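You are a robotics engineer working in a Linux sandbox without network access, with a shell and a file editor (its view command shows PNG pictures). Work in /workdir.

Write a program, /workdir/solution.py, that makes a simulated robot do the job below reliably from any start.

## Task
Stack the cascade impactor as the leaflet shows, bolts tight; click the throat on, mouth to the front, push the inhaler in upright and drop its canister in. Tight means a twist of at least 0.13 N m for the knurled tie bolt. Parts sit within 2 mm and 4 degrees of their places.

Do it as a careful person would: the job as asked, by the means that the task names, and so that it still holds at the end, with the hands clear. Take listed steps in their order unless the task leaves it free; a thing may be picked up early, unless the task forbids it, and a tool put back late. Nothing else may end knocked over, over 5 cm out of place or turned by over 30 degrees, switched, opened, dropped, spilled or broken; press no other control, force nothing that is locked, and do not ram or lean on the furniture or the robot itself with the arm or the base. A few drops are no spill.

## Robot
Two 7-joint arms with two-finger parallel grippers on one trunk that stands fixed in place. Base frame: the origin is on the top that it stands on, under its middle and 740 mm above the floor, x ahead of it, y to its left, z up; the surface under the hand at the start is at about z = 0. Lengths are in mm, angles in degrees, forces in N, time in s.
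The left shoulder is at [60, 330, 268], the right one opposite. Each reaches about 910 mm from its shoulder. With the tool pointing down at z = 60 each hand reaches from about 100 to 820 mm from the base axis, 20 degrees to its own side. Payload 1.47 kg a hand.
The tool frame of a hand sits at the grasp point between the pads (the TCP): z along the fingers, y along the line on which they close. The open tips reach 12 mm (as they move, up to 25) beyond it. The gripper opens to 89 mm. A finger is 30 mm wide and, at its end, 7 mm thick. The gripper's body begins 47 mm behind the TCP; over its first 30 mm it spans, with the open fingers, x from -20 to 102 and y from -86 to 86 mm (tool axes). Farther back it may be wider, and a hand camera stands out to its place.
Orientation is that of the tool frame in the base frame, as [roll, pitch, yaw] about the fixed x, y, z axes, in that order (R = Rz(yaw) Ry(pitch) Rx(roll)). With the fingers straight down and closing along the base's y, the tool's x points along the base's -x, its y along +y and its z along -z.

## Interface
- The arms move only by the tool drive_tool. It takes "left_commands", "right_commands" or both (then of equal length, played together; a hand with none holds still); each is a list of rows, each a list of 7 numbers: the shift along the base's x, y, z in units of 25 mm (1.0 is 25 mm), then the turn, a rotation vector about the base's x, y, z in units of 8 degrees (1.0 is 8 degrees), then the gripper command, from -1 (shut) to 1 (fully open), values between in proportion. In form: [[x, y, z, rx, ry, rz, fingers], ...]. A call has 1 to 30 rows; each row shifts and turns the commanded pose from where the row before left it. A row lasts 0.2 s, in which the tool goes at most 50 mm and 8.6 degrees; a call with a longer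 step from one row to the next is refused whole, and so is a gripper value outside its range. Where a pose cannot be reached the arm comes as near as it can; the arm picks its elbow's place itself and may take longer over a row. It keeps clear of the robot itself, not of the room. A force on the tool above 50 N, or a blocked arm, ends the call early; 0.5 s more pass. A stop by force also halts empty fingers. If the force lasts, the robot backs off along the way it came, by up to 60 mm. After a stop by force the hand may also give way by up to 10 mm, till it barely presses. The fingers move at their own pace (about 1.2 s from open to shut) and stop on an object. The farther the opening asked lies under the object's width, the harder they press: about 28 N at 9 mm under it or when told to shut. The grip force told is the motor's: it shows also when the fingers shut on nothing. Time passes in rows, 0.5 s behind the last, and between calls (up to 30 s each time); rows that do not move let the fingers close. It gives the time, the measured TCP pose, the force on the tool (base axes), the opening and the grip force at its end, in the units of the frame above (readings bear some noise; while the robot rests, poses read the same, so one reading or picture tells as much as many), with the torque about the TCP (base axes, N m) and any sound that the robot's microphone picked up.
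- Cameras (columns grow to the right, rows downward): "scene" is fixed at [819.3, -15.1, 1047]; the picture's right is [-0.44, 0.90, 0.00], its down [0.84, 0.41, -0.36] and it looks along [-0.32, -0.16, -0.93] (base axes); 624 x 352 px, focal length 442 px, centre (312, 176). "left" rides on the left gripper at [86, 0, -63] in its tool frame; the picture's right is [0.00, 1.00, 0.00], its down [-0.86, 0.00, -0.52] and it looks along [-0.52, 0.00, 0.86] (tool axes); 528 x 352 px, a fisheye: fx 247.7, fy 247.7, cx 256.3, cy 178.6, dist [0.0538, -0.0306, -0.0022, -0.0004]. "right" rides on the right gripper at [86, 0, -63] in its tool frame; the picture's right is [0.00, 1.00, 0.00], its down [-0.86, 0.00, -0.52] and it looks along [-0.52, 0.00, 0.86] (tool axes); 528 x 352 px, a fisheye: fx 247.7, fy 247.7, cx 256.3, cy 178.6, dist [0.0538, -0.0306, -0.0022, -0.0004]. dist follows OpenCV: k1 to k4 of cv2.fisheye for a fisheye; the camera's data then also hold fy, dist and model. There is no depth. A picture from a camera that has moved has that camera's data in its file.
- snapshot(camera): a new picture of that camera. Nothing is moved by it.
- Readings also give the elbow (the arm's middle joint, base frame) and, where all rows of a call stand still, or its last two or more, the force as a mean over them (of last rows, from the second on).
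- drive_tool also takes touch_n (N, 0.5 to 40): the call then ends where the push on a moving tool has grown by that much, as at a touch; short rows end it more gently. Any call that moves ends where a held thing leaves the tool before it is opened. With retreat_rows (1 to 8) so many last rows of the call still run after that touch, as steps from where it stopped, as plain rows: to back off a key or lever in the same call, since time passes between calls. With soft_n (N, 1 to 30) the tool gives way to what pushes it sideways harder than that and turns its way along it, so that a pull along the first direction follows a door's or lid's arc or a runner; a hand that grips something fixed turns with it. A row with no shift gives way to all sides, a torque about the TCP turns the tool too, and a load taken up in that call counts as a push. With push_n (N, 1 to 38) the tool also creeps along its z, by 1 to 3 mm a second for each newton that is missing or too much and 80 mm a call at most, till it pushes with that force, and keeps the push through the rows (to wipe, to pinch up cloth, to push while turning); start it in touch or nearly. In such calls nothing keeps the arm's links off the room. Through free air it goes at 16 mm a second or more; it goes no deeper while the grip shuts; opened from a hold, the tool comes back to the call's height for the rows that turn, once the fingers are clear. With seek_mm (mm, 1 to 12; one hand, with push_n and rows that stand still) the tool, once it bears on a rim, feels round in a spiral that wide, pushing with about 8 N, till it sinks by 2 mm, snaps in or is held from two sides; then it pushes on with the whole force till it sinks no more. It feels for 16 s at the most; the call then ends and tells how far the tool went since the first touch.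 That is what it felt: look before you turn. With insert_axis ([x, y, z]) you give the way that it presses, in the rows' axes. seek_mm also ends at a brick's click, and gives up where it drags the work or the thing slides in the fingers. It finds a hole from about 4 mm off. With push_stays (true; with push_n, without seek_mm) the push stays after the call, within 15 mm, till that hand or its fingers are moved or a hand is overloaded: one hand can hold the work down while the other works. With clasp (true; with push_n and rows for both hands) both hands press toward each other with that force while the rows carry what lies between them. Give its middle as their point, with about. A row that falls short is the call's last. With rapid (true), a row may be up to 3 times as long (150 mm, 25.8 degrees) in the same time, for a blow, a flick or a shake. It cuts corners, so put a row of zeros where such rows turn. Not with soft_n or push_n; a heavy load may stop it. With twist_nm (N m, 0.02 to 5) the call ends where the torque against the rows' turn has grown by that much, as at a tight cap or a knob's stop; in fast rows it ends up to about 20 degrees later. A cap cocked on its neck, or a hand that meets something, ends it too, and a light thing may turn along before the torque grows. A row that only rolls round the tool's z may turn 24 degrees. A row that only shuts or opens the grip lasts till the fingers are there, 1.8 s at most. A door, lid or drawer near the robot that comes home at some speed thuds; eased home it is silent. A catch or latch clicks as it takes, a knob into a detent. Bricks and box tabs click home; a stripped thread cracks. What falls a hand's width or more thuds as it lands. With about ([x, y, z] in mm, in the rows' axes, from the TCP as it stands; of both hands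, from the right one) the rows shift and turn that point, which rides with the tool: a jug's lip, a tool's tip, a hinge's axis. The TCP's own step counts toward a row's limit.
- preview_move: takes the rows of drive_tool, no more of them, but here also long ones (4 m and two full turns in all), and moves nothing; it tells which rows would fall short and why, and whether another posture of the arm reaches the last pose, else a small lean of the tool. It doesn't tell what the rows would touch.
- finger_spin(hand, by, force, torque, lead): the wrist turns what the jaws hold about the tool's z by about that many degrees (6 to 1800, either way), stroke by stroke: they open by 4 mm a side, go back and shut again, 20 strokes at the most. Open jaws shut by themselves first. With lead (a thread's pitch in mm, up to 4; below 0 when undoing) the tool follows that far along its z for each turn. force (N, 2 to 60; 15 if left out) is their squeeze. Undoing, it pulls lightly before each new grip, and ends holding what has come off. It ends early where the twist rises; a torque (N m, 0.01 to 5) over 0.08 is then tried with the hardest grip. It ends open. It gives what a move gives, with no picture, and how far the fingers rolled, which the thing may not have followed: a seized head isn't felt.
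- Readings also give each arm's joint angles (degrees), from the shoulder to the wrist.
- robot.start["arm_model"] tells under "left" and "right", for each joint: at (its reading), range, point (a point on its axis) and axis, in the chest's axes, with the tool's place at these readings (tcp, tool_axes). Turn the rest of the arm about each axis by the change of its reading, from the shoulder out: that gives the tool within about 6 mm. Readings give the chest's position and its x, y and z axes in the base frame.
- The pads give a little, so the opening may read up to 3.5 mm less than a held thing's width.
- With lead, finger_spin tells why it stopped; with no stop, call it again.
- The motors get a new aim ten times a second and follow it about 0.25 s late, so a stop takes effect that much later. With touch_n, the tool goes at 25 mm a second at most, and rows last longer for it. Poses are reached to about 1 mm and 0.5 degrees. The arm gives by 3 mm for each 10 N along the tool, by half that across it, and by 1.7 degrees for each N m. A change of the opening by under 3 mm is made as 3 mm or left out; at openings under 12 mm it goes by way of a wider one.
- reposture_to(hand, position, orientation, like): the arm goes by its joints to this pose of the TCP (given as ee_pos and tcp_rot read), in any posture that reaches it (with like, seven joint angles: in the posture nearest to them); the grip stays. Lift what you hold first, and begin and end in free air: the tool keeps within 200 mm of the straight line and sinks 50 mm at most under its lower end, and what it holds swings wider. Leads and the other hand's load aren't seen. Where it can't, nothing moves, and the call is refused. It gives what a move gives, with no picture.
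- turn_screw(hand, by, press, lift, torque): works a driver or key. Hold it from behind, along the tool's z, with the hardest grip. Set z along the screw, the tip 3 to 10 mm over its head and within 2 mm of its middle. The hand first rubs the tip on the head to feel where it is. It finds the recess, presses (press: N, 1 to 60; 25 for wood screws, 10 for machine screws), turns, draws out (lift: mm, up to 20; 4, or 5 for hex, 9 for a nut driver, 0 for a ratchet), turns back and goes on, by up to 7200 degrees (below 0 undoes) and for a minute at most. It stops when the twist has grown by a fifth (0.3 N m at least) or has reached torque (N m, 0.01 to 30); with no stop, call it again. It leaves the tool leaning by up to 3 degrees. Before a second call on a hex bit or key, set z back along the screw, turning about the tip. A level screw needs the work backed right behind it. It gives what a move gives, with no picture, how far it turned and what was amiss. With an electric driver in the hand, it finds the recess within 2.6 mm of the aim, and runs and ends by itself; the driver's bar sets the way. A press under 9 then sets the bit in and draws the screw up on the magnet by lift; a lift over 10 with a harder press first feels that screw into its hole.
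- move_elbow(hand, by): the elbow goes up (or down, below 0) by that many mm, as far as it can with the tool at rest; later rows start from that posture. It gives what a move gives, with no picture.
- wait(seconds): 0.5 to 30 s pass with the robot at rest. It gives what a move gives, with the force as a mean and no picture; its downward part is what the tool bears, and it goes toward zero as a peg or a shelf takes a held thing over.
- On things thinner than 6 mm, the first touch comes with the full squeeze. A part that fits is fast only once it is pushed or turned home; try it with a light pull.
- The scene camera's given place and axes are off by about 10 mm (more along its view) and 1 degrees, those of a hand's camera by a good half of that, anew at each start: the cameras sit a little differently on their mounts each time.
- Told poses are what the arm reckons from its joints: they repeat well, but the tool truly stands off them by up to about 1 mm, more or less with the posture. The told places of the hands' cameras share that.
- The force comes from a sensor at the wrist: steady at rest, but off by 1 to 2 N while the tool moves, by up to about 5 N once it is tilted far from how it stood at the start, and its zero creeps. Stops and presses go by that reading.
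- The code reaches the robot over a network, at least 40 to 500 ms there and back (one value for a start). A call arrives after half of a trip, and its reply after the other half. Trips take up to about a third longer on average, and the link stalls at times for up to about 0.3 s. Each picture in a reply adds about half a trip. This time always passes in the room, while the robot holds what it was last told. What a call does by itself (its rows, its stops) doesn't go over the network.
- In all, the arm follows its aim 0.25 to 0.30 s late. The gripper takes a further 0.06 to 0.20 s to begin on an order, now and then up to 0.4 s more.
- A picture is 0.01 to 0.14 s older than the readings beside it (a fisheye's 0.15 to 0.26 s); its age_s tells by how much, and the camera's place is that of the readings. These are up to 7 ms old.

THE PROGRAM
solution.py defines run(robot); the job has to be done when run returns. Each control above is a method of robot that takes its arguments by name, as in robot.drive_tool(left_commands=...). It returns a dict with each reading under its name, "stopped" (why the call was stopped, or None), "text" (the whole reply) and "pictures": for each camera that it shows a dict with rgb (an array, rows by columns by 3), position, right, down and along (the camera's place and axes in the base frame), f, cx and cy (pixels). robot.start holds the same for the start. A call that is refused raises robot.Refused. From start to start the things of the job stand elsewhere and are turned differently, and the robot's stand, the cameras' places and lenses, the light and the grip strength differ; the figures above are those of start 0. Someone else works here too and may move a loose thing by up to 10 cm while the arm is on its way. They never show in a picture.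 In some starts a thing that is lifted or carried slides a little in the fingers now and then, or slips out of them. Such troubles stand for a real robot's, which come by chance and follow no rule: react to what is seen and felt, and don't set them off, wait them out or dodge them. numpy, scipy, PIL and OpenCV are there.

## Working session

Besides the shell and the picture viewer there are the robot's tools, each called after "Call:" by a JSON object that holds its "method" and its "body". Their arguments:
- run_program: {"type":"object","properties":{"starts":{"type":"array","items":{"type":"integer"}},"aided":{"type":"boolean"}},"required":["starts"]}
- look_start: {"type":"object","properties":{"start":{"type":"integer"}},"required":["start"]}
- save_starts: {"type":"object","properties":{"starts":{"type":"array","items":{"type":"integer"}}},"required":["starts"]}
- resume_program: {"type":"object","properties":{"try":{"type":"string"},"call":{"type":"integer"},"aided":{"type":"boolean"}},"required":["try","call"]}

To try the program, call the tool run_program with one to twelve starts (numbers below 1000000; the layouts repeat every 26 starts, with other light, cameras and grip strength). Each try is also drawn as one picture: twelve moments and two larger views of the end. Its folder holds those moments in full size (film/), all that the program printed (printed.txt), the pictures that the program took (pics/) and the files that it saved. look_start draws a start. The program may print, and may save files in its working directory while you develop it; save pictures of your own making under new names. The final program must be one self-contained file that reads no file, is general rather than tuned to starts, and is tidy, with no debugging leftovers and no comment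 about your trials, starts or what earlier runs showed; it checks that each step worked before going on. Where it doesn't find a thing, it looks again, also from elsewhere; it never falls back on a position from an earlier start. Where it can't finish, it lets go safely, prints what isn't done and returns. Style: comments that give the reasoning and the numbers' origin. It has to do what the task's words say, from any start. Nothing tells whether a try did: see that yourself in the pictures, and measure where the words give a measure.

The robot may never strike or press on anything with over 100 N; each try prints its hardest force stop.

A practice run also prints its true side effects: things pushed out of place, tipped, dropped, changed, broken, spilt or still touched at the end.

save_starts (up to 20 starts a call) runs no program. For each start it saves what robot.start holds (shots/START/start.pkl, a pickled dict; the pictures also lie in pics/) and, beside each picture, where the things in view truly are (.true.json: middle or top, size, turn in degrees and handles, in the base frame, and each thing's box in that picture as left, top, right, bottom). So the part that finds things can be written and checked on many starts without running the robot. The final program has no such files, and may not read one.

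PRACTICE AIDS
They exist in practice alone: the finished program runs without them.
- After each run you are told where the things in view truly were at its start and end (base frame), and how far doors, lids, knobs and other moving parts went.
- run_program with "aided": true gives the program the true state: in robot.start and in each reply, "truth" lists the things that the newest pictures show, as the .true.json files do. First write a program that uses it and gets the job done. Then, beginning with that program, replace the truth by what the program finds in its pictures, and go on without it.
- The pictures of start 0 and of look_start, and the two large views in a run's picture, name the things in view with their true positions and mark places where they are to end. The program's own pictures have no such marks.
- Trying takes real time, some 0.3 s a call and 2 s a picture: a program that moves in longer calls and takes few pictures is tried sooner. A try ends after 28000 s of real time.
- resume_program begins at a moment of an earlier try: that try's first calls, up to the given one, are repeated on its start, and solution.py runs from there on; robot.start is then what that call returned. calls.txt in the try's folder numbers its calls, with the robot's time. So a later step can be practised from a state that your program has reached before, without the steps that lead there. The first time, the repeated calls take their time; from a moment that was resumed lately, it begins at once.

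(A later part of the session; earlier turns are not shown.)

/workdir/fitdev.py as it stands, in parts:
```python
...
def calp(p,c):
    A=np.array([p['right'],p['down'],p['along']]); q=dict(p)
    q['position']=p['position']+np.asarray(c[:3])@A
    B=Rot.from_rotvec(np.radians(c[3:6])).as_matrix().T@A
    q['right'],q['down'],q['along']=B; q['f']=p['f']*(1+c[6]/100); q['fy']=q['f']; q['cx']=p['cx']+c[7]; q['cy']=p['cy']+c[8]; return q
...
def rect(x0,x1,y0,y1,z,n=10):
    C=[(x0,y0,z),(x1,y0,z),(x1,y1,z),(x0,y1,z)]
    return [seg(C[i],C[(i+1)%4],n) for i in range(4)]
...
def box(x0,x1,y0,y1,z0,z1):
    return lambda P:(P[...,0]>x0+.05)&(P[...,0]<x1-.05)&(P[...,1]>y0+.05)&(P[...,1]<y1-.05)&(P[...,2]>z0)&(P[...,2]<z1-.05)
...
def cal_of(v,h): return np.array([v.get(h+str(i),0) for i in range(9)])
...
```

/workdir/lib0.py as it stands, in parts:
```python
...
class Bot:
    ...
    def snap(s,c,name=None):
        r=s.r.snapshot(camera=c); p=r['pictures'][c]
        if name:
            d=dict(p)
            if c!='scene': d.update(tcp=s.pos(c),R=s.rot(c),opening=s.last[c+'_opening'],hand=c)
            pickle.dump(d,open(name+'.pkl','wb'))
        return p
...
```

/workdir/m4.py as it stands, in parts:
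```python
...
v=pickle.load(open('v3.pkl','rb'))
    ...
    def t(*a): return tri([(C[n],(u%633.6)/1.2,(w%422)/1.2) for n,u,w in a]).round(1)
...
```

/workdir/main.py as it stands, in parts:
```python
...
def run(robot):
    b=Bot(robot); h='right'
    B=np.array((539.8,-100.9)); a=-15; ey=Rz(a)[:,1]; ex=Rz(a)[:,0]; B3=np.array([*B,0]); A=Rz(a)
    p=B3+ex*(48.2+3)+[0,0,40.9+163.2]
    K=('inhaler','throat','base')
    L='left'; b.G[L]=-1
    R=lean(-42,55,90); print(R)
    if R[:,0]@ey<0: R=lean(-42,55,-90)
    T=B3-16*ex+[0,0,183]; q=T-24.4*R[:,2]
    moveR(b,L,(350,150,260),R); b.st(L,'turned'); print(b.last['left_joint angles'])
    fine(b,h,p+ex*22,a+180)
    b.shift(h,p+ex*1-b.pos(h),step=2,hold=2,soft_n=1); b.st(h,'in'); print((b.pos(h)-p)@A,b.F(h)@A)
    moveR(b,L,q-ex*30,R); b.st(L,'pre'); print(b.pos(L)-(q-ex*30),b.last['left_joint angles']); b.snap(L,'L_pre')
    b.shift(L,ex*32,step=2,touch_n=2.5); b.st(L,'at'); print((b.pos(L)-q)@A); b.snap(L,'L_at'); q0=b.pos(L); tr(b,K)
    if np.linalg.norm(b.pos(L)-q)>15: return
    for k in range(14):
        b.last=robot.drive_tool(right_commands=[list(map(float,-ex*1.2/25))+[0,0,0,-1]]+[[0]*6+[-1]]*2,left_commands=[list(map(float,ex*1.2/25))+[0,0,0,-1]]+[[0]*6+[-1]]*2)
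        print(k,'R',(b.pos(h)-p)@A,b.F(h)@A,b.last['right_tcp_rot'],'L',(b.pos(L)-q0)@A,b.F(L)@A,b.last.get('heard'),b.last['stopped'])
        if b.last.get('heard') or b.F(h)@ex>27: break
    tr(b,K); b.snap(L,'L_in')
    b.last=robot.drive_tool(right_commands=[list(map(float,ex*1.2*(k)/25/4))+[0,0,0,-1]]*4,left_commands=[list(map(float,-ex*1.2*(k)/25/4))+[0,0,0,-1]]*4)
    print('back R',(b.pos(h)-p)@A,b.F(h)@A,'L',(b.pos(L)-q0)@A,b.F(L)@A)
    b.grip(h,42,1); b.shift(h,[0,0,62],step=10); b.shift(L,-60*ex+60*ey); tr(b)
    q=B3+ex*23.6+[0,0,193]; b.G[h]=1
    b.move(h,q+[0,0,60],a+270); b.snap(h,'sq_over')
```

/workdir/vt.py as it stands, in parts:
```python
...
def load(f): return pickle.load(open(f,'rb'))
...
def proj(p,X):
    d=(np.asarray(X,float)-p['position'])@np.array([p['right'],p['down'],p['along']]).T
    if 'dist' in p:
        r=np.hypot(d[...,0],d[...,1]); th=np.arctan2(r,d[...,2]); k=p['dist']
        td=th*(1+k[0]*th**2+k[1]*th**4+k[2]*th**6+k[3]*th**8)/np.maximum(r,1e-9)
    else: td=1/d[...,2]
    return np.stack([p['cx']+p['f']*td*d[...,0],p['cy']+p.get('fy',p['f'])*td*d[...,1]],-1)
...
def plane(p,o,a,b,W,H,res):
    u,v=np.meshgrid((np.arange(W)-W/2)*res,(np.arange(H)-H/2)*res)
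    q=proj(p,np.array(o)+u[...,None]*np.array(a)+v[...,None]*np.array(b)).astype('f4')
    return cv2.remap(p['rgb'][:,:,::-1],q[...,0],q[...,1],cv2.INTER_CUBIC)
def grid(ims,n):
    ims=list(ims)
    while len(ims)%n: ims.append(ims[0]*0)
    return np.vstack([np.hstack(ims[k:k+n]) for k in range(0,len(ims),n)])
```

View /workdir/v/a.png

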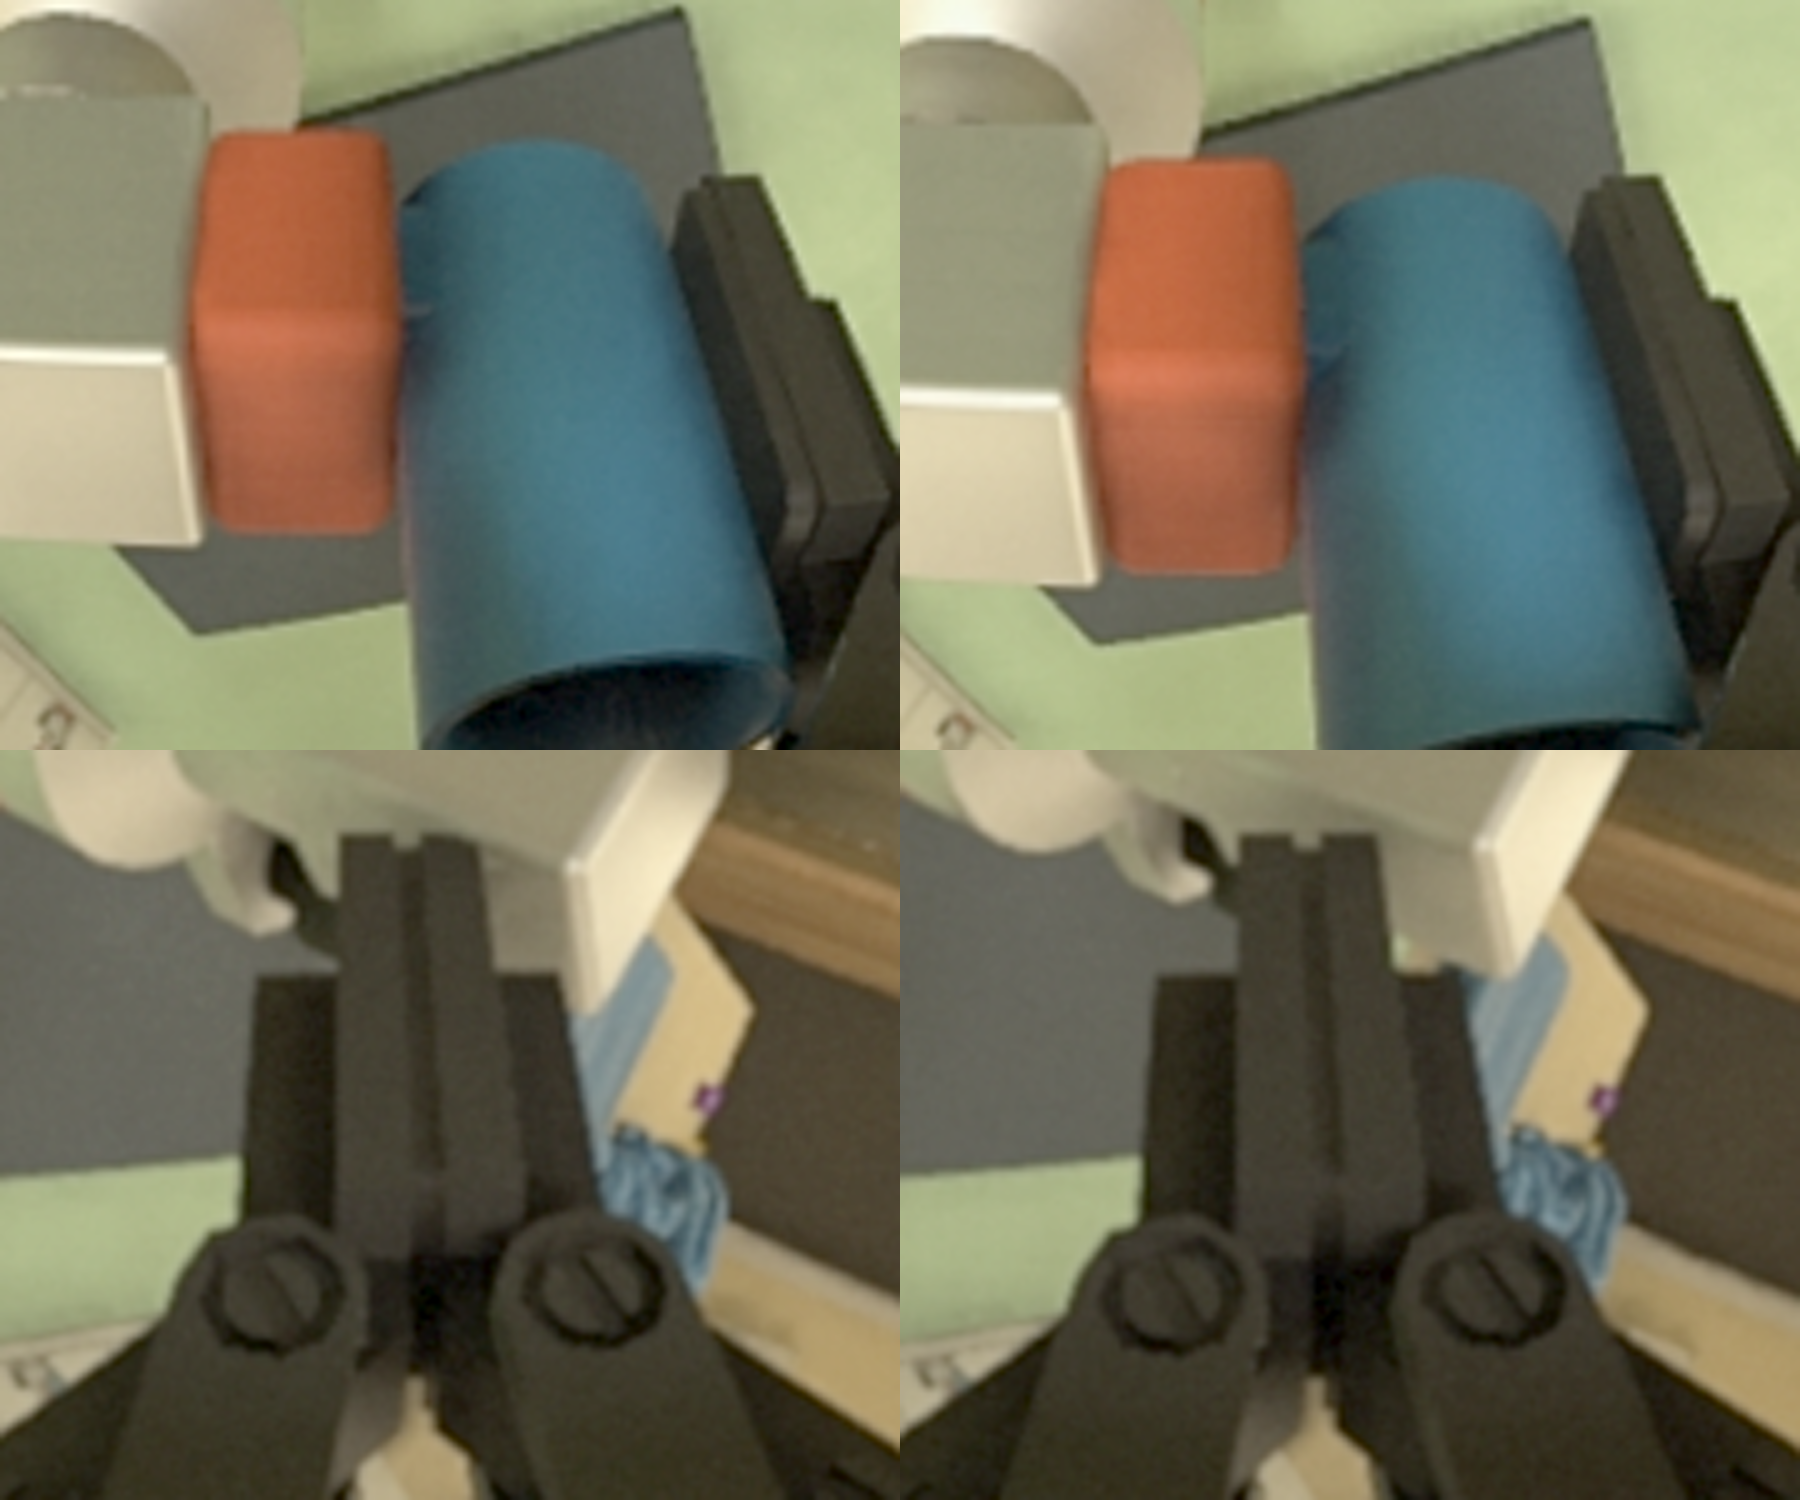

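```bash
cd /workdir && python - <<'EOF'
import pickle,numpy as np,cv2
from vt import *
ims=[]
for s in range(26):
    d=pickle.load(open(f'shots/{s}/start.pkl','rb'))
    print(s,d['left_ee_pos'],d['left_tcp_rot'],d['left_joint angles'][6],d['right_ee_pos'],d['right_tcp_rot'],d['right_joint angles'][6],np.round(d['pictures']['scene']['position']),d['chest position'])
    im=cv2.resize(d['pictures']['scene']['rgb'][:,:,::-1],None,fx=.62,fy=.62,interpolation=cv2.INTER_AREA); cv2.putText(im,str(s),(5,20),0,.7,(0,255,255),2); ims.append(im)
cv2.imwrite('v/a.png',grid(ims,5))
EOF
```

```text
0 [461.7, 33.5, 275.0] [180.0, 0.0, 180.0] -142.8 [337.0, -317.1, 350.3] [-180.0, -0.1, 179.9] -142.1 [ 819.  -15. 1047.] [0.1, 0.0, 267.9]
1 [462.4, 23.1, 325.5] [-180.0, 0.1, 180.0] -141.8 [373.8, -273.5, 327.8] [-179.9, 0.0, 179.9] -139.5 [ 852. -223. 1005.] [-0.1, -0.1, 268.0]
2 [500.6, 85.4, 313.0] [179.9, 0.2, 180.0] -149.8 [350.2, -303.1, 339.3] [-179.9, 0.0, 179.9] -137.9 [ 856.   41. 1014.] [0.2, -0.0, 268.0]
3 [509.9, -3.7, 323.3] [179.9, 0.1, 180.0] -141.3 [367.7, -280.3, 364.7] [179.9, 0.0, -179.9] -138.7 [ 745. -187. 1054.] [-0.1, 0.1, 268.1]
4 [462.8, 6.7, 288.8] [-179.9, 0.1, -180.0] -139.9 [340.6, -312.5, 346.3] [180.0, -0.1, 180.0] -141.6 [1004. -588.  826.] [0.1, 0.0, 268.0]
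5 [527.1, 84.2, 358.7] [180.0, 0.0, -180.0] -148.3 [423.5, -360.5, 310.9] [180.0, 0.0, 180.0] -158.0 [ 778.  -53. 1027.] [-0.2, 0.2, 268.0]
6 [462.3, -21.0, 308.9] [180.0, 0.0, 180.0] -137.7 [459.5, -421.3, 322.2] [180.0, 0.0, 180.0] 155.0 [1004. -404.  744.] [-0.1, -0.0, 268.0]
7 [461.5, 34.1, 243.8] [-180.0, 0.0, 180.0] -142.9 [436.6, -469.4, 282.1] [180.0, 0.0, -179.9] 152.6 [1051. -691.  702.] [-0.1, 0.0, 267.9]
8 [462.1, 25.2, 325.6] [-180.0, 0.0, -180.0] -142.2 [486.7, -410.4, 296.4] [179.9, 0.1, 180.0] 162.3 [ 965. -278. 1369.] [0.1, 0.2, 268.0]
9 [462.8, 2.1, 373.6] [180.0, 0.0, -180.0] -139.1 [368.9, -279.4, 326.8] [180.0, 0.1, 180.0] -139.5 [ 789. -146. 1038.] [-0.0, 0.1, 268.0]
10 [388.8, 48.2, 283.3] [-179.9, 0.1, -179.9] -140.4 [370.0, -277.9, 320.0] [-179.9, 0.0, 180.0] -139.1 [ 767. -305. 1010.] [0.0, 0.0, 267.9]
11 [461.8, 33.8, 244.1] [180.0, 0.0, -180.0] -142.6 [385.4, -463.6, 334.0] [-180.0, -0.1, -179.9] 143.9 [ 995. -365.  820.] [-0.0, 0.0, 267.8]
12 [462.9, 0.5, 361.2] [179.9, 0.0, 179.9] -139.2 [401.8, -370.4, 331.4] [-180.0, -0.1, -179.9] 160.1 [ 794.  -54. 1007.] [0.1, -0.1, 268.1]
13 [318.3, 33.2, 370.9] [180.0, 0.0, 180.0] -132.0 [373.1, -272.9, 307.8] [179.9, 0.1, -179.9] -139.0 [ 784. -311. 1018.] [-0.2, 0.2, 267.9]
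14 [500.4, -10.9, 317.2] [180.0, 0.0, 179.9] -138.6 [364.7, -284.9, 366.8] [179.7, 0.1, 180.0] -138.2 [ 966. -280. 1367.] [-0.1, -0.0, 268.1]
15 [388.2, 52.0, 320.2] [179.9, 0.0, 180.0] -140.7 [377.3, -268.1, 316.5] [180.0, 0.1, 180.0] -139.0 [1070.  542. 1111.] [-0.2, 0.1, 268.1]
16 [385.9, 67.1, 356.9] [180.0, 0.0, -180.0] -139.9 [380.5, -374.1, 307.7] [180.0, -0.1, 179.9] 154.3 [ 819.  -32. 1014.] [-0.1, -0.0, 268.1]
17 [371.7, 123.7, 359.6] [180.0, 0.0, 180.0] -138.8 [336.1, -202.3, 373.3] [-180.0, 0.0, 179.7] -137.5 [ 771. -321. 1026.] [0.3, -0.1, 268.0]
18 [389.9, 38.7, 290.9] [-180.0, -0.1, -179.9] -139.4 [421.9, -327.3, 299.3] [180.0, 0.1, 180.0] 156.4 [ 894. -663.  728.] [-0.1, 0.3, 268.0]
19 [391.0, 29.4, 290.4] [-179.9, 0.1, -180.0] -138.7 [346.8, -306.5, 337.1] [180.0, 0.0, 180.0] -137.7 [ 803. -310. 1045.] [-0.1, 0.1, 268.0]
20 [388.9, 46.6, 287.2] [-180.0, 0.0, -179.9] -140.2 [408.4, -275.9, 360.3] [-180.0, 0.0, -179.9] -136.7 [852. 346. 869.] [-0.0, -0.0, 268.0]
21 [319.5, 25.2, 373.8] [-180.0, 0.0, -180.0] -131.3 [416.5, -329.0, 300.5] [179.9, -0.1, -180.0] -153.6 [ 802.  -88. 1049.] [0.1, -0.0, 268.1]
22 [461.5, 34.9, 243.7] [180.0, 0.0, -179.9] -142.9 [449.2, -456.6, 278.1] [-180.0, 0.0, -179.9] 155.3 [ 850. -220. 1036.] [-0.1, 0.1, 268.1]
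23 [462.1, 30.2, 290.4] [-179.9, 0.1, -179.9] -142.6 [358.4, -292.7, 366.1] [179.9, 0.0, 180.0] -137.8 [926. 427. 757.] [0.1, -0.1, 268.1]
24 [462.3, 9.3, 311.8] [-180.0, -0.1, -180.0] -140.3 [480.4, -397.5, 285.1] [-180.0, 0.0, 180.0] 167.8 [783.  39. 988.] [0.1, -0.0, 267.9]
25 [316.6, 51.2, 373.8] [-180.0, 0.0, -179.9] -133.9 [402.7, -420.8, 338.9] [180.0, -0.1, -180.0] 156.8 [1013. -654.  723.] [0.1, 0.2, 267.9]
```

View /workdir/v/a.png

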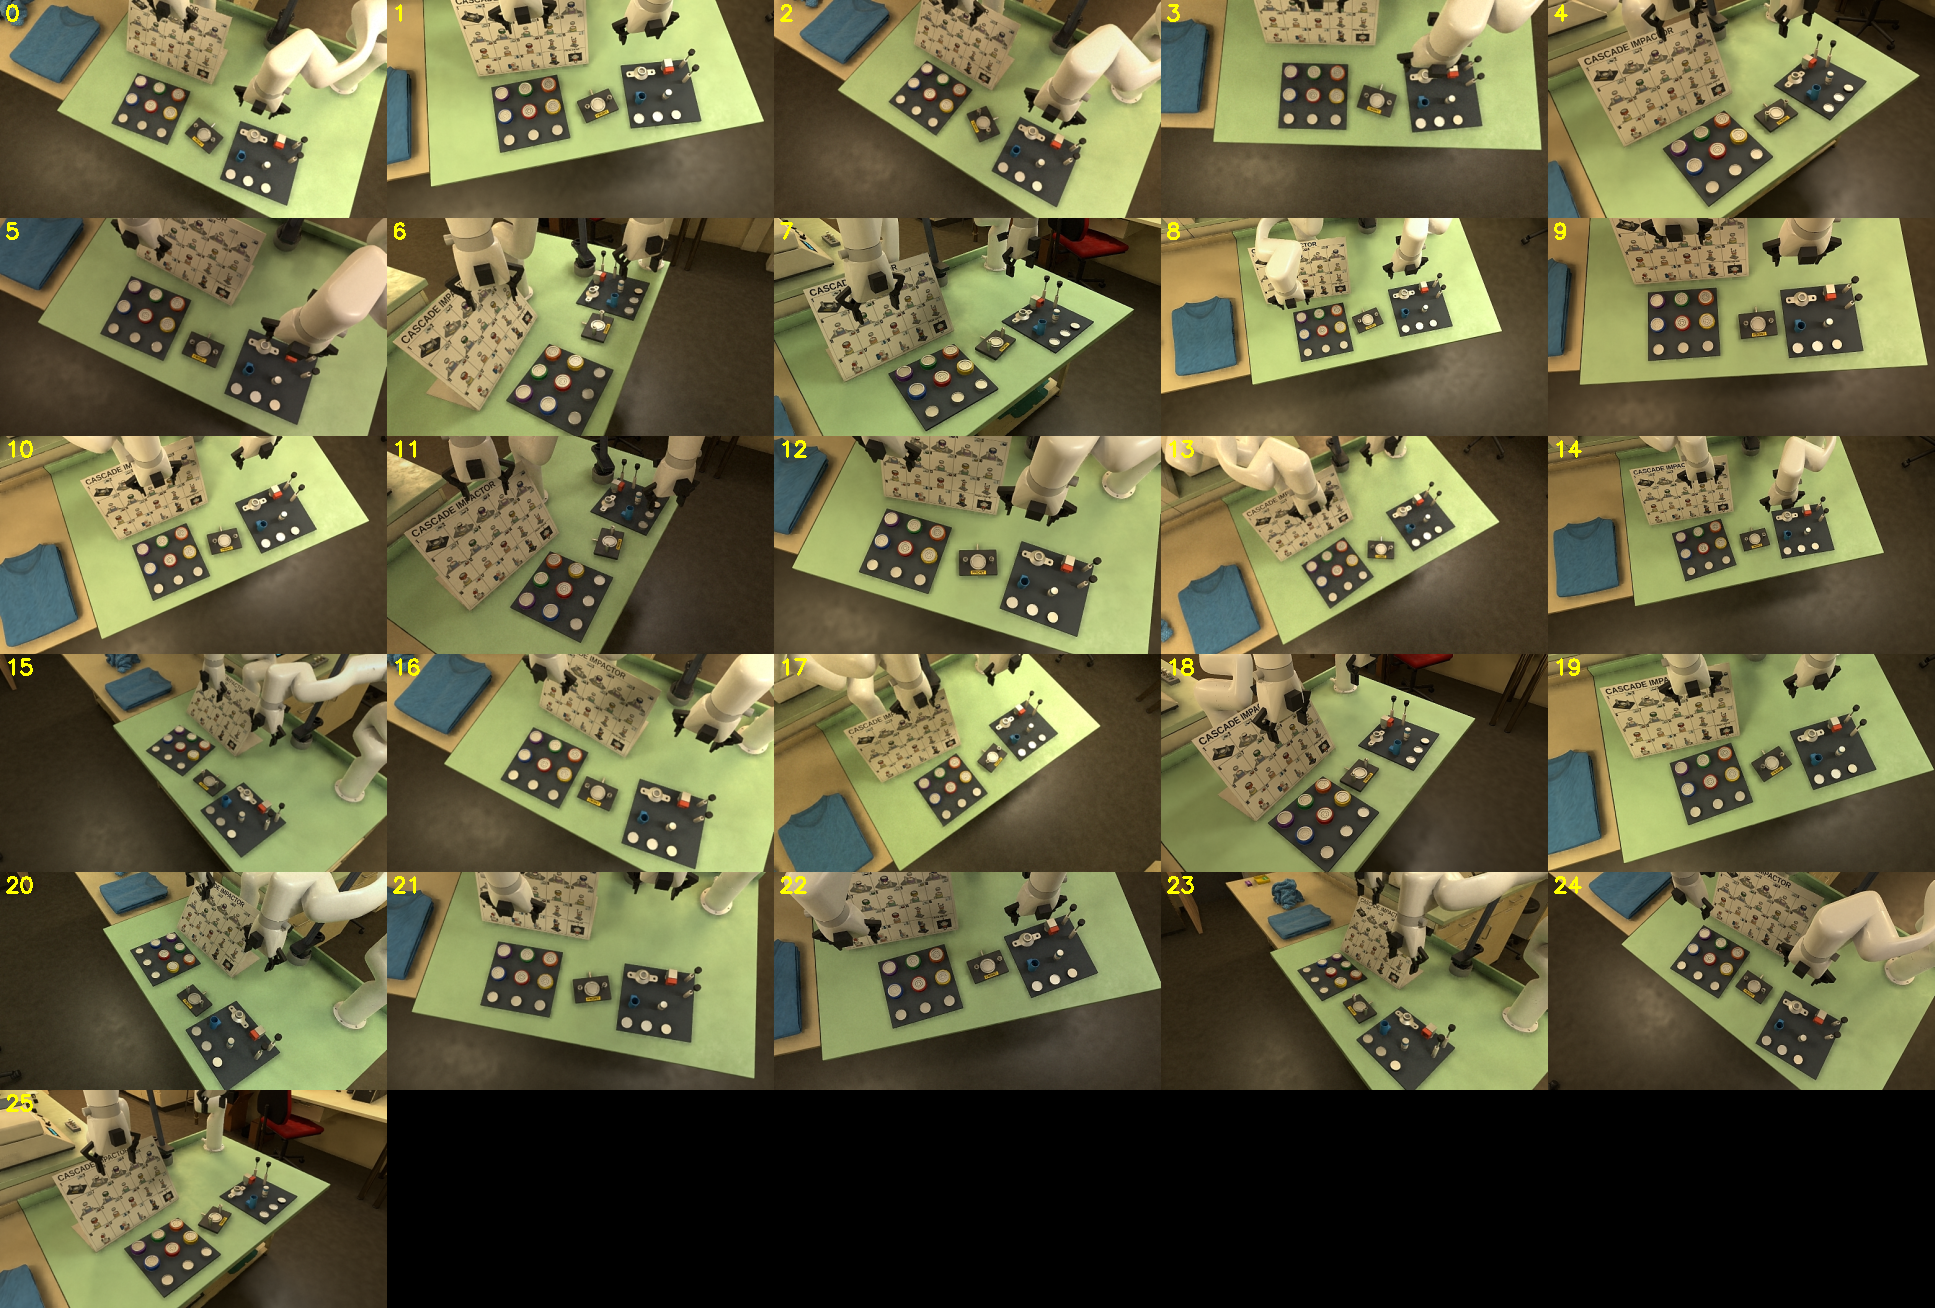

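```bash
cd /workdir && cat m1.py m2.py m3.py m4.py m5.py; python -c "
import pickle; v=pickle.load(open('v5.pkl','rb')); print({k:round(float(x),2) for k,x in v.items()})"; python - <<'EOF'
import json,glob
for s in range(26):
    T=json.load(open(f'/workdir/shots/{s}/pics/000_scene.true.json'))['things']
    print(s,{tuple(t['foot_top_z']) for t in T if 'base' in t['name'] or 'cup' in t['name']},[ (t['name'][:6],t['centre'][:2],t['yaw']) for t in T if any(k in t['name'] for k in('base','red','inhaler'))])
EOF
```

```text
from fitdev import *
d='runs/006_start0/'
L=lambda n:load(d+n+'.pkl')
v={h+str(i):0. for h in ('left','right') for i in range(6)}
v.update(bx=532,by=-98,ba=-15,pw=65,pd=45,ph=12,zb=0,l0=30,l1=42,lw=24,rr=27,rz=14,pp=43,pr=8,pz=52)
def base(v,eye):
    E=rect(-v['pd'],v['pd'],-v['pw'],v['pw'],v['ph'])+rect(-v['pd'],v['pd'],-v['pw'],v['pw'],v['zb'])
    S=[box(-v['pd'],v['pd'],-v['pw'],v['pw'],-1,v['ph']),cyl(0,0,0,v['rz'],v['rr'])]+[cyl(0,s*v['pp'],0,v['pz'],v['pr']) for s in(-1,1)]
    if v.get('full'):
        E+=rect(v['l0'],v['l1'],-v['lw'],v['lw'],v['ph'],6)+[circ(0,0,v['rz'],v['rr'])]
        for s in (-1,1): E+=[circ(0,s*v['pp'],v['pz'],v['pr'],24)]+wall(eye,0,s*v['pp'],v['ph'],v['pz'],v['pr'])
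    return E,S
B=(base,('bx','by',0,'ba'))
PL=[L('lbase%d'%i) for i in range(4)]; PR=[L('base%d'%i) for i in range(4)]
cl=['left%d'%i for i in range(6)]; cr=['right%d'%i for i in range(6)]
if __name__=='__main__':
    v['bx']=539.6; v['by']=-100.8
    fit([(p,B) for p in PL+PR],v,['bx','by','ba']+cl[:2]+cr[:2],[20,15,10,8,6])
    fit([(p,B) for p in PL+PR],v,['bx','by','ba']+cl+cr,[6,4,3])
    v['full']=1
    fit([(p,B) for p in PL+PR],v,['bx','by','ba']+cl+cr+'pw pd ph l0 l1 lw rr pp pr pz'.split(),[5,4,3,3,2,2,1.5])
    cv2.imwrite('v/a.png',grid([draw(p,[B],v) for p in PL+PR],4))
    pickle.dump(v,open('v1.pkl','wb'))
from m1 import *
import json
v=pickle.load(open('v1.pkl','rb'))
T=json.load(open('shots/0/pics/000_scene.true.json'))['things']
v.update(pw=65,pd=45,ph=12,pz=52,pp=44,rr=27,rz=15,left2=3,right2=-8,ba=-15,left5=0,right5=0,cr=18,cz=20,sr=27,sz=26,l0=30,l1=43,lw=26)
def cup(v,eye): return [circ(0,0,v['cz'],v['cr'],32),circ(0,0,8,v['cr'],32)],[cyl(0,0,7,v['cz'],v['cr'])]
def stage(v,eye): return [circ(0,0,v['sz'],v['sr'],32),circ(0,0,8,v['sr'],32)],[cyl(0,0,7,v['sz'],v['sr'])]
O={};fr=[]
for i,t in enumerate(T):
    f=cup if t['size'][0]==36 else stage if t['size'][0]==54 else None
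    if f: v['x%d'%i],v['y%d'%i]=t['centre'][:2]; O[i]=(f,('x%d'%i,'y%d'%i,0,0)); fr+=['x%d'%i,'y%d'%i]
N='cone0 cone1 inh0 inh1 inh2 can0 cups0 cups1 thr0 bolt0 lbase0 lbase1 lbase2 lbase3 base0 base1 base2 base3 st0 st1 st2 cup0 cup1'.split()
P={n:L(n) for n in N}
pairs=[]
for n,p in P.items():
    for o in list(O.values())+[B]:
        X=np.array([v[o[1][0]],v[o[1][1]],15]); q=proj(p,X[None])
        if okpix(q)[0] and np.linalg.norm(X-p['position'])<260 and X[2]: pairs.append((p,o))
if __name__=='__main__':
    print(len(pairs))
    fit(pairs,v,['bx','by','ba']+cl+cr,[8,6,5,4,3])
    fit(pairs,v,['bx','by','ba']+cl+cr+fr+'pw pd ph l0 l1 lw rr rz pp pr pz cr cz sr sz'.split(),[4,3,3,2,2,1.5])
    pickle.dump(v,open('v2.pkl','wb'))
    print([(t['centre'][:2],round(v['x%d'%i]-t['centre'][0],1),round(v['y%d'%i]-t['centre'][1],1)) for i,t in enumerate(T) if i in O])
    cv2.imwrite('v/a.png',grid([draw(P[n],[B],v) for n in ('lbase1','base0','base1','base2')]+[draw(P[n],[O[8]],v) for n in ('st0','st1','st2')]+[draw(P[n],[O[7]],v) for n in ('cup0','cup1')]+[draw(P[n],[O[1]],v) for n in ('cups0','cups1','can0')],4))
from m2 import *
import m2
v=pickle.load(open('v2.pkl','rb'))
for h in ('left','right'):
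    for i in (6,7,8): v[h+str(i)]=0.
v.update(cz=20,sz=26,sb=10,tr=22.5,tz=29.5,fr=16.5,fz=20,pz=52,ph=14,rz=19,zb=2)
def stage(v,eye): return [circ(0,0,v['sz'],v['sr'],32),circ(0,0,v['sb'],v['sr'],32),circ(0,0,v['sz'],v['tr'],32),circ(0,0,v['tz'],v['tr'],32)],[cyl(0,0,7,v['sz'],v['sr']),cyl(0,0,7,v['tz'],v['tr'])]
def filt(v,eye): return [circ(0,0,v['fz'],v['fr'],32)],[]
def cup(v,eye): return [circ(0,0,v['cz'],v['cr'],32)],[]
for i,t in enumerate(T):
    if i in O: O[i]=(filt if 'filter' in t['name'] else stage if 'stage' in t['name'] else cup,O[i][1])
pairs=[]
for n,p in P.items():
    for o in list(O.values())+[B]:
        X=np.array([v[o[1][0]],v[o[1][1]],15]); q=proj(p,X[None])
        if okpix(q)[0] and np.linalg.norm(X-p['position'])<260 and X[2]: pairs.append((p,o))
if __name__=='__main__':
    F=['bx','by','ba']+cl+cr+fr+'pw pd ph l0 l1 lw rr rz pp pr cr sr sz sb tr tz fr fz zb pz'.split()
    fit(pairs,v,F,[3,3,2,2,1.5,1.5])
    print([(round(float(v['x%d'%i]-t['centre'][0]),1),round(float(v['y%d'%i]-t['centre'][1]),1)) for i,t in enumerate(T) if i in O])
    pickle.dump(v,open('v3.pkl','wb'))
    fit(pairs,v,F+['left6','right6','left7','left8','right7','right8'],[2,1.5,1.5])
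    print([(round(float(v['x%d'%i]-t['centre'][0]),1),round(float(v['y%d'%i]-t['centre'][1]),1)) for i,t in enumerate(T) if i in O])
from m1 import *
v=pickle.load(open('v3.pkl','rb'))
N='cone0 cone1 cone2 inh0 inh1 inh2 can0 cups0 cups1 thr0 thr1 thr2 bolt0 bolt1 bolt2'.split()
P={n:L(n) for n in N}
for n in 'cone0 cone1 inh0 inh1 can0'.split():
    P['o'+n]=load('runs/005_start0/'+n+'.pkl'); P['o'+n]['hand']='left'
C={n:calp(p,cal_of(v,'left')) for n,p in P.items()}
if __name__=='__main__':
    def t(*a): return tri([(C[n],(u%633.6)/1.2,(w%422)/1.2) for n,u,w in a]).round(1)
    print('bolt tops',t(('bolt0',307,629),('bolt1',972,660),('bolt2',1547,668)),t(('bolt0',297,500),('bolt1',958,692),('bolt2',1638,668)))
    print('sleeve tops',t(('thr0',327,348),('thr2',1591,279),('thr1',876,268),('bolt1',968,584)),t(('thr0',219,349),('thr2',1519,277),('thr1',806,235)))
    print('thr top',t(('thr0',366,264),('thr1',979,240),('cone0',64,255)),t(('thr0',295,264),('thr2',1568,250),('thr1',912,229)))
    print('ear holes',t(('cone0',230,161),('cone1',958,261),('thr0',298,115),('thr1',1005,146)),t(('cone0',412,147),('cone1',947,114),('thr1',1141,86)))
    # ortho views
    ims=[]
    a=np.radians(4.6); ex=np.array([np.cos(a),np.sin(a),0]); ey=np.array([-np.sin(a),np.cos(a),0]); ez=np.array([0,0,1.])
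    def view(n,o,u,w,res=.16):
        im=plane(C[n],o,u,w,620,620,res); im=(255*(im/255.)**.7).astype('u1')
        for k in range(-45,46,5):
            x=int(310+k/res); col=(0,0,255) if k==0 else (255,0,255)
            for y in range(-45,46,5): cv2.circle(im,(x,int(310+y/res)),2 if k%10==0 and y%10==0 else 1,(0,0,255) if k==0 or y==0 else (255,0,255),-1)
        return im
    ims.append(view('thr0',[440,164,62],ex,-ey))
    ims.append(view('ocone1',np.array([440,164,40])-ey*14,ex,-ez))
    ims.append(view('cone2',np.array([440,164,40])+ex*31,ey,-ez))
    ims.append(view('inh0',[565,62,27],ey,ex))
    ims.append(view('inh2',np.array([565,62,35]),ex,-ez))
    ims.append(view('inh1',np.array([565,62,35])-ex*30.5,-ey,-ez))
    cv2.imwrite('v/a.png',grid(ims,3))
from m4 import *
def boxe(x0,x1,y0,y1,z0,z1,n=6):
    E=rect(x0,x1,y0,y1,z0,n)+rect(x0,x1,y0,y1,z1,n)
    return E+[seg((x,y,z0),(x,y,z1),n) for x in (x0,x1) for y in (y0,y1)]
def xrect(x,w,z0,z1,n=6):
    C=[(x,-w,z0),(x,w,z0),(x,w,z1),(x,-w,z1)]
    return [seg(C[i],C[(i+1)%4],n) for i in range(4)]
v.update(tx=436.5,ty=173,ta=4.6,t_a=15,t_b=15,t_w=14,t_z0=24,t_z1=60,t_xm=32,t_rw=14,t_r0=31,t_r1=57,t_sr=10.5,t_mw=10,t_m0=37,t_m1=51)
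def throat(v,eye):
    E=boxe(-v['t_b'],v['t_a'],-v['t_w'],v['t_w'],v['t_z0'],v['t_z1'])+boxe(v['t_a'],v['t_xm'],-v['t_rw'],v['t_rw'],v['t_r0'],v['t_r1'])+[circ(0,0,8,v['t_sr'],24)]+wall(eye,0,0,8,v['t_z0'],v['t_sr'])
    return E,[box(-v['t_b'],v['t_a'],-v['t_w'],v['t_w'],v['t_z0'],v['t_z1']),box(v['t_a'],v['t_xm'],-v['t_rw'],v['t_rw'],v['t_r0'],v['t_r1']),cyl(0,0,7,30,v['t_sr'])]
TH=(throat,('tx','ty',0,'ta'))
v.update(ix=565,iy=62,ia=4.6,i_r=14.5,i_z=64,i_ri=12.5,i_x=30.5,i_w=10,i_0=14,i_1=28)
def inh(v,eye):
    E=[circ(0,0,v['i_z'],v['i_r'],32),circ(0,0,v['i_z'],v['i_ri'],32),circ(0,0,8,v['i_r'],24)]+wall(eye,0,0,8,v['i_z'],v['i_r'])+xrect(-v['i_x'],v['i_w'],v['i_0'],v['i_1'])
    E+=[seg((-v['i_x'],y,z),(-11,y,z),6) for y in (-v['i_w'],v['i_w']) for z in (v['i_0'],v['i_1'])]
    return E,[cyl(0,0,7,v['i_z'],v['i_r']),box(-v['i_x'],0,-v['i_w'],v['i_w'],v['i_0'],v['i_1'])]
IN=(inh,('ix','iy',0,'ia'))
v.update(cx_=458.7,cy_=77.2,ca=4.6,c_r=27,c_z=21,c_nr=15,c_nz=44,c_n0=30,c_ir=11,c_ez=21,c_e0=14,c_ew=12,c_el=54,c_hr=5,c_hp=43)
def cone(v,eye):
    E=[circ(0,0,v['c_z'],v['c_r']),circ(0,0,8,v['c_r']),circ(0,0,v['c_nz'],v['c_nr'],32),circ(0,0,v['c_nz'],v['c_ir'],32),circ(0,0,v['c_n0'],v['c_nr'],32)]+wall(eye,0,0,v['c_n0'],v['c_nz'],v['c_nr'])
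    for s in (-1,1):
        E+=[circ(0,s*v['c_hp'],v['c_ez'],v['c_hr'],16)]
        for z in (v['c_ez'],v['c_e0']):
            E+=[seg((x,s*26,z),(x,s*50,z),8) for x in (-v['c_ew'],v['c_ew'])]+[seg((-7,s*v['c_el'],z),(7,s*v['c_el'],z),5)]
    return E,[cyl(0,0,7,v['c_z'],v['c_r']),cyl(0,0,v['c_z']-.1,v['c_n0'],v['c_r'],r1=v['c_nr']),cyl(0,0,7,v['c_nz'],v['c_nr']),box(-v['c_ew'],v['c_ew'],-v['c_el'],v['c_el'],v['c_e0'],v['c_ez'])]
CO=(cone,('cx_','cy_',0,'ca'))
v.update(kx=553,ky=158.5,k_r=11.5,k_z=63,k_b0=42,k_b1=53,k_nr=10,k_z0=20)
def can(v,eye):
    return [circ(0,0,v[z],v['k_r'],32) for z in ('k_z','k_b0','k_b1')]+wall(eye,0,0,22,v['k_z'],v['k_r'])+[circ(0,0,8,v['k_nr'],24)],[cyl(0,0,18,v['k_z'],v['k_r']),cyl(0,0,7,20,v['k_nr'])]
CA=(can,('kx','ky',0,0))
v.update(b1x=429.4,b1y=235.3,b2x=489.5,b2y=240.4,b_r=10,b_z=125,b_z0=111,b_sr=3,b_vr=6,b_vz=63)
def bolt(v,eye):
    return [circ(0,0,v[z],v['b_r'],24) for z in ('b_z','b_z0')]+wall(eye,0,0,v['b_z0'],v['b_z'],v['b_r'],5)+wall(eye,0,0,v['b_vz'],100,v['b_sr'])+wall(eye,0,0,8,v['b_vz'],v['b_vr'])+[circ(0,0,v['b_vz'],v['b_vr'],16)],[cyl(0,0,v['b_z0'],v['b_z'],v['b_r']),cyl(0,0,7,v['b_vz'],v['b_vr']),cyl(0,0,7,v['b_z'],v['b_sr'])]
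B1=(bolt,('b1x','b1y',0,0));B2=(bolt,('b2x','b2y',0,0))
def go(objs,names,free,rads=(6,5,4,3,2,2,1.5)):
    fit([(P[n],o) for n in names.split() for o in objs],v,[k for k in v if any(k.startswith(f) for f in free)],rads)
    return [draw(P[n],objs,v,out=380) for n in names.split()[:5]]
if __name__=='__main__':
    ims=go([TH],'thr0 thr1 cone2 ocone1 ocan0 thr2 cone0 oinh1 bolt0 bolt1',('tx','ty','ta','t_'))
    ims+=go([IN],'inh0 inh1 inh2 oinh0 cone1 oinh1',('ix','iy','ia','i_'))
    ims+=go([CO],'cone0 cone1 cone2 ocone0 thr1 ocone1',('cx_','cy_','ca','c_'))
    ims+=go([CA],'can0 ocan0 cone2 thr2 inh0 thr1',('kx','ky','k_'))
    ims+=go([B1,B2],'bolt0 bolt1 bolt2 thr2 ocone1',('b1','b2','b_'))
    cv2.imwrite('v/a.png',grid(ims,5)); pickle.dump(v,open('v5.pkl','wb'))
{'left0': -5.54, 'left1': 4.05, 'left2': 1.8, 'left3': -0.31, 'left4': -0.45, 'left5': -0.12, 'right0': 4.17, 'right1': -0.65, 'right2': -10.58, 'right3': 0.49, 'right4': 0.74, 'right5': 0.09, 'bx': 539.93, 'by': -100.35, 'ba': -14.9, 'pw': 64.58, 'pd': 44.6, 'ph': 13.64, 'zb': 3.49, 'l0': 30.28, 'l1': 42.75, 'lw': 25.55, 'rr': 27.25, 'rz': 19.49, 'pp': 43.2, 'pr': 8.04, 'pz': 51.97, 'full': 1.0, 'cr': 18.31, 'cz': 20.0, 'sr': 27.19, 'sz': 25.8, 'x1': 623.31, 'y1': 191.09, 'x2': 448.0, 'y2': -441.0, 'x3': 628.84, 'y3': 123.2, 'x4': 535.14, 'y4': -434.73, 'x5': 634.34, 'y5': 55.35, 'x6': 440.63, 'y6': -356.04, 'x7': 606.65, 'y7': -255.46, 'x8': 519.85, 'y8': -262.33, 'x9': 614.34, 'y9': -340.66, 'x10': 432.99, 'y10': -270.04, 'x11': 622.01, 'y11': -426.56, 'x12': 527.37, 'y12': -348.34, 'left6': 0.0, 'left7': 0.0, 'left8': 0.0, 'right6': 0.0, 'right7': 0.0, 'right8': 0.0, 'sb': 11.35, 'tr': 22.8, 'tz': 29.32, 'fr': 16.92, 'fz': 18.93, 'tx': 434.14, 'ty': 172.69, 'ta': 4.59, 't_a': 17.68, 't_b': 14.23, 't_w':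 14.93, 't_z0': 24.93, 't_z1': 59.22, 't_xm': 35.43, 't_rw': 15.2, 't_r0': 31.17, 't_r1': 56.99, 't_sr': 13.93, 't_mw': 10.0, 't_m0': 37.0, 't_m1': 51.0, 'ix': 565.23, 'iy': 62.86, 'ia': 5.38, 'i_r': 14.34, 'i_z': 64.18, 'i_ri': 12.65, 'i_x': 30.37, 'i_w': 10.1, 'i_0': 14.01, 'i_1': 27.2, 'cx_': 459.22, 'cy_': 77.03, 'ca': 4.65, 'c_r': 27.23, 'c_z': 22.1, 'c_nr': 15.02, 'c_nz': 44.42, 'c_n0': 30.49, 'c_ir': 11.17, 'c_ez': 22.14, 'c_e0': 14.1, 'c_ew': 11.48, 'c_el': 54.66, 'c_hr': 2.7, 'c_hp': 42.55, 'kx': 552.96, 'ky': 158.73, 'k_r': 11.66, 'k_z': 62.3, 'k_b0': 41.42, 'k_b1': 49.47, 'k_nr': 9.43, 'k_z0': 20.0, 'b1x': 429.21, 'b1y': 235.63, 'b2x': 489.35, 'b2y': 240.32, 'b_r': 10.48, 'b_z': 128.38, 'b_z0': 109.2, 'b_sr': 2.65, 'b_vr': 7.28, 'b_vz': 65.05}
0 {(0.0, 52.0), (8.0, 20.0)} [('impact', [529.0, -98.0], 75.0), ('red im', [527.0, -348.0], 95.0), ('test i', [557.0, 61.0], 95.0)]
1 {(0.0, 52.0), (8.0, 20.0)} [('impact', [527.0, -91.0], 103.0), ('red im', [518.0, -335.0], 91.0), ('test i', [542.0, 65.0], 85.0)]
2 {(0.0, 52.0), (8.0, 20.0)} [('impact', [504.0, -92.0], 56.0), ('red im', [525.0, -347.0], 87.0), ('test i', [546.0, 62.0], 93.0)]
3 {(0.0, 52.0), (8.0, 20.0)} [('impact', [535.0, -103.0], 73.0), ('red im', [533.0, -340.0], 90.0), ('test i', [548.0, 58.0], 97.0)]
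4 {(0.0, 52.0), (8.0, 20.0)} [('impact', [517.0, -95.0], 91.0), ('red im', [535.0, -343.0], 93.0), ('test i', [542.0, 67.0], 100.0)]
5 {(0.0, 52.0), (8.0, 20.0)} [('impact', [536.0, -112.0], 91.0), ('red im', [526.0, -350.0], 92.0), ('test i', [547.0, 56.0], 92.0)]
6 {(0.0, 52.0), (8.0, 20.0)} [('impact', [361.0, -99.0], 138.0), ('red im', [557.0, -292.0], 132.0), ('test i', [274.0, 13.0], 135.0)]
7 {(0.0, 52.0), (8.0, 20.0)} [('impact', [493.0, -105.0], 102.0), ('red im', [521.0, -349.0], 85.0), ('test i', [558.0, 65.0], 93.0)]
8 {(0.0, 52.0), (8.0, 20.0)} [('impact', [512.0, -120.0], 101.0), ('red im', [533.0, -340.0], 90.0), ('test i', [529.0, 60.0], 90.0)]
9 {(0.0, 52.0), (8.0, 20.0)} [('impact', [525.0, -78.0], 93.0), ('red im', [518.0, -342.0], 91.0), ('test i', [551.0, 63.0], 92.0)]
10 {(0.0, 52.0), (8.0, 20.0)} [('impact', [535.0, -101.0], 80.0), ('red im', [533.0, -340.0], 90.0), ('test i', [548.0, 60.0], 90.0)]
11 {(0.0, 52.0), (8.0, 20.0)} [('impact', [380.0, -105.0], 149.0), ('red im', [544.0, -303.0], 139.0), ('test i', [275.0, 13.0], 134.0)]
12 {(0.0, 52.0), (8.0, 20.0)} [('impact', [501.0, -99.0], 108.0), ('red im', [538.0, -347.0], 89.0), ('test i', [536.0, 66.0], 86.0)]
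13 {(0.0, 52.0), (8.0, 20.0)} [('impact', [536.0, -55.0], 58.0), ('red im', [539.0, -295.0], 97.0), ('test i', [522.0, 117.0], 91.0)]
14 {(0.0, 52.0), (8.0, 20.0)} [('impact', [505.0, -99.0], 93.0), ('red im', [513.0, -348.0], 96.0), ('test i', [531.0, 56.0], 88.0)]
15 {(0.0, 52.0), (8.0, 20.0)} [('impact', [522.0, -76.0], 97.0), ('red im', [518.0, -329.0], 103.0), ('test i', [548.0, 60.0], 90.0)]
16 {(0.0, 52.0), (8.0, 20.0)} [('impact', [532.0, -118.0], 93.0), ('red im', [539.0, -345.0], 91.0), ('test i', [552.0, 63.0], 98.0)]
17 {(0.0, 52.0), (8.0, 20.0)} [('impact', [520.0, 15.0], 104.0), ('red im', [541.0, -233.0], 92.0), ('test i', [516.0, 161.0], 91.0)]
18 {(0.0, 52.0), (8.0, 20.0)} [('impact', [497.0, -129.0], 95.0), ('red im', [533.0, -340.0], 90.0), ('test i', [541.0, 55.0], 94.0)]
19 {(0.0, 52.0), (8.0, 20.0)} [('impact', [502.0, -98.0], 106.0), ('red im', [519.0, -337.0], 93.0), ('test i', [546.0, 65.0], 91.0)]
20 {(0.0, 52.0), (8.0, 20.0)} [('impact', [540.0, -72.0], 96.0), ('red im', [537.0, -349.0], 89.0), ('test i', [548.0, 68.0], 89.0)]
21 {(0.0, 52.0), (8.0, 20.0)} [('impact', [501.0, -93.0], 108.0), ('red im', [519.0, -343.0], 91.0), ('test i', [531.0, 61.0], 91.0)]
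22 {(0.0, 52.0), (8.0, 20.0)} [('impact', [496.0, -93.0], 99.0), ('red im', [523.0, -340.0], 95.0), ('test i', [538.0, 61.0], 99.0)]
23 {(0.0, 52.0), (8.0, 20.0)} [('impact', [537.0, -85.0], 87.0), ('red im', [533.0, -340.0], 90.0), ('test i', [536.0, 64.0], 95.0)]
24 {(0.0, 52.0), (8.0, 20.0)} [('impact', [492.0, -114.0], 92.0), ('red im', [525.0, -336.0], 96.0), ('test i', [570.0, 59.0], 97.0)]
25 {(0.0, 52.0), (8.0, 20.0)} [('impact', [509.0, -116.0], 108.0), ('red im', [538.0, -345.0], 90.0), ('test i', [562.0, 62.0], 93.0)]
```

```bash
cd /workdir && python - <<'EOF'
from fitdev import *
v=pickle.load(open('v5.pkl','rb'))
import glob
fs=sorted(glob.glob('runs/006_start0/*.pkl')); print([f.split('/')[-1] for f in fs])
def board(k):
    def f(v,eye):
        w,d=v[k+'w'],v[k+'d']
        return rect(-d,d,-w,w,v['bt'],14)+rect(-d,d,-w,w,v['bb'],14),[box(-d,d,-w,w,-1,v['bt'])]
    return (f,(k+'x',k+'y',0,k+'a'))
v.update(Lx=532,Ly=145,La=4.6,Lw=125,Ld=130,Rx=524,Ry=-348,Ra=5,Rw=129,Rd=129,bt=8,bb=0.)
ims=[]
for k,names in (('L','lbase0 lbase1 lbase2 lbase3 cone0 cone1 inh0 inh1 can0 cups0 cups1 thr0'),('R','base0 base1 base2 base3 st0 st1 st2 cup0 cup1')):
    P=[load('runs/006_start0/'+n+'.pkl') for n in names.split()]
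    for p in P[:6]:
        pc=calp(p,cal_of(v,p['hand'])); a=np.radians(v[k+'a'])
        im=plane(pc,[v[k+'x'],v[k+'y'],8],[np.cos(a),np.sin(a),0],[np.sin(a),-np.cos(a),0],320,320,1)
        cv2.rectangle(im,(30,30),(290,290),(255,0,255),1); ims.append(im)
cv2.imwrite('v/a.png',grid(ims,6))
EOF
```

```text
['base0.pkl', 'base1.pkl', 'base2.pkl', 'base3.pkl', 'bolt0.pkl', 'bolt1.pkl', 'bolt2.pkl', 'can0.pkl', 'cone0.pkl', 'cone1.pkl', 'cone2.pkl', 'cup0.pkl', 'cup1.pkl', 'cups0.pkl', 'cups1.pkl', 'fing0.pkl', 'fing10.pkl', 'fing20.pkl', 'fing28.pkl', 'fing36.pkl', 'fing54.pkl', 'fing70.pkl', 'fing89.pkl', 'inh0.pkl', 'inh1.pkl', 'inh2.pkl', 'lbase0.pkl', 'lbase1.pkl', 'lbase2.pkl', 'lbase3.pkl', 'st0.pkl', 'st1.pkl', 'st2.pkl', 'thr0.pkl', 'thr1.pkl', 'thr2.pkl']
```

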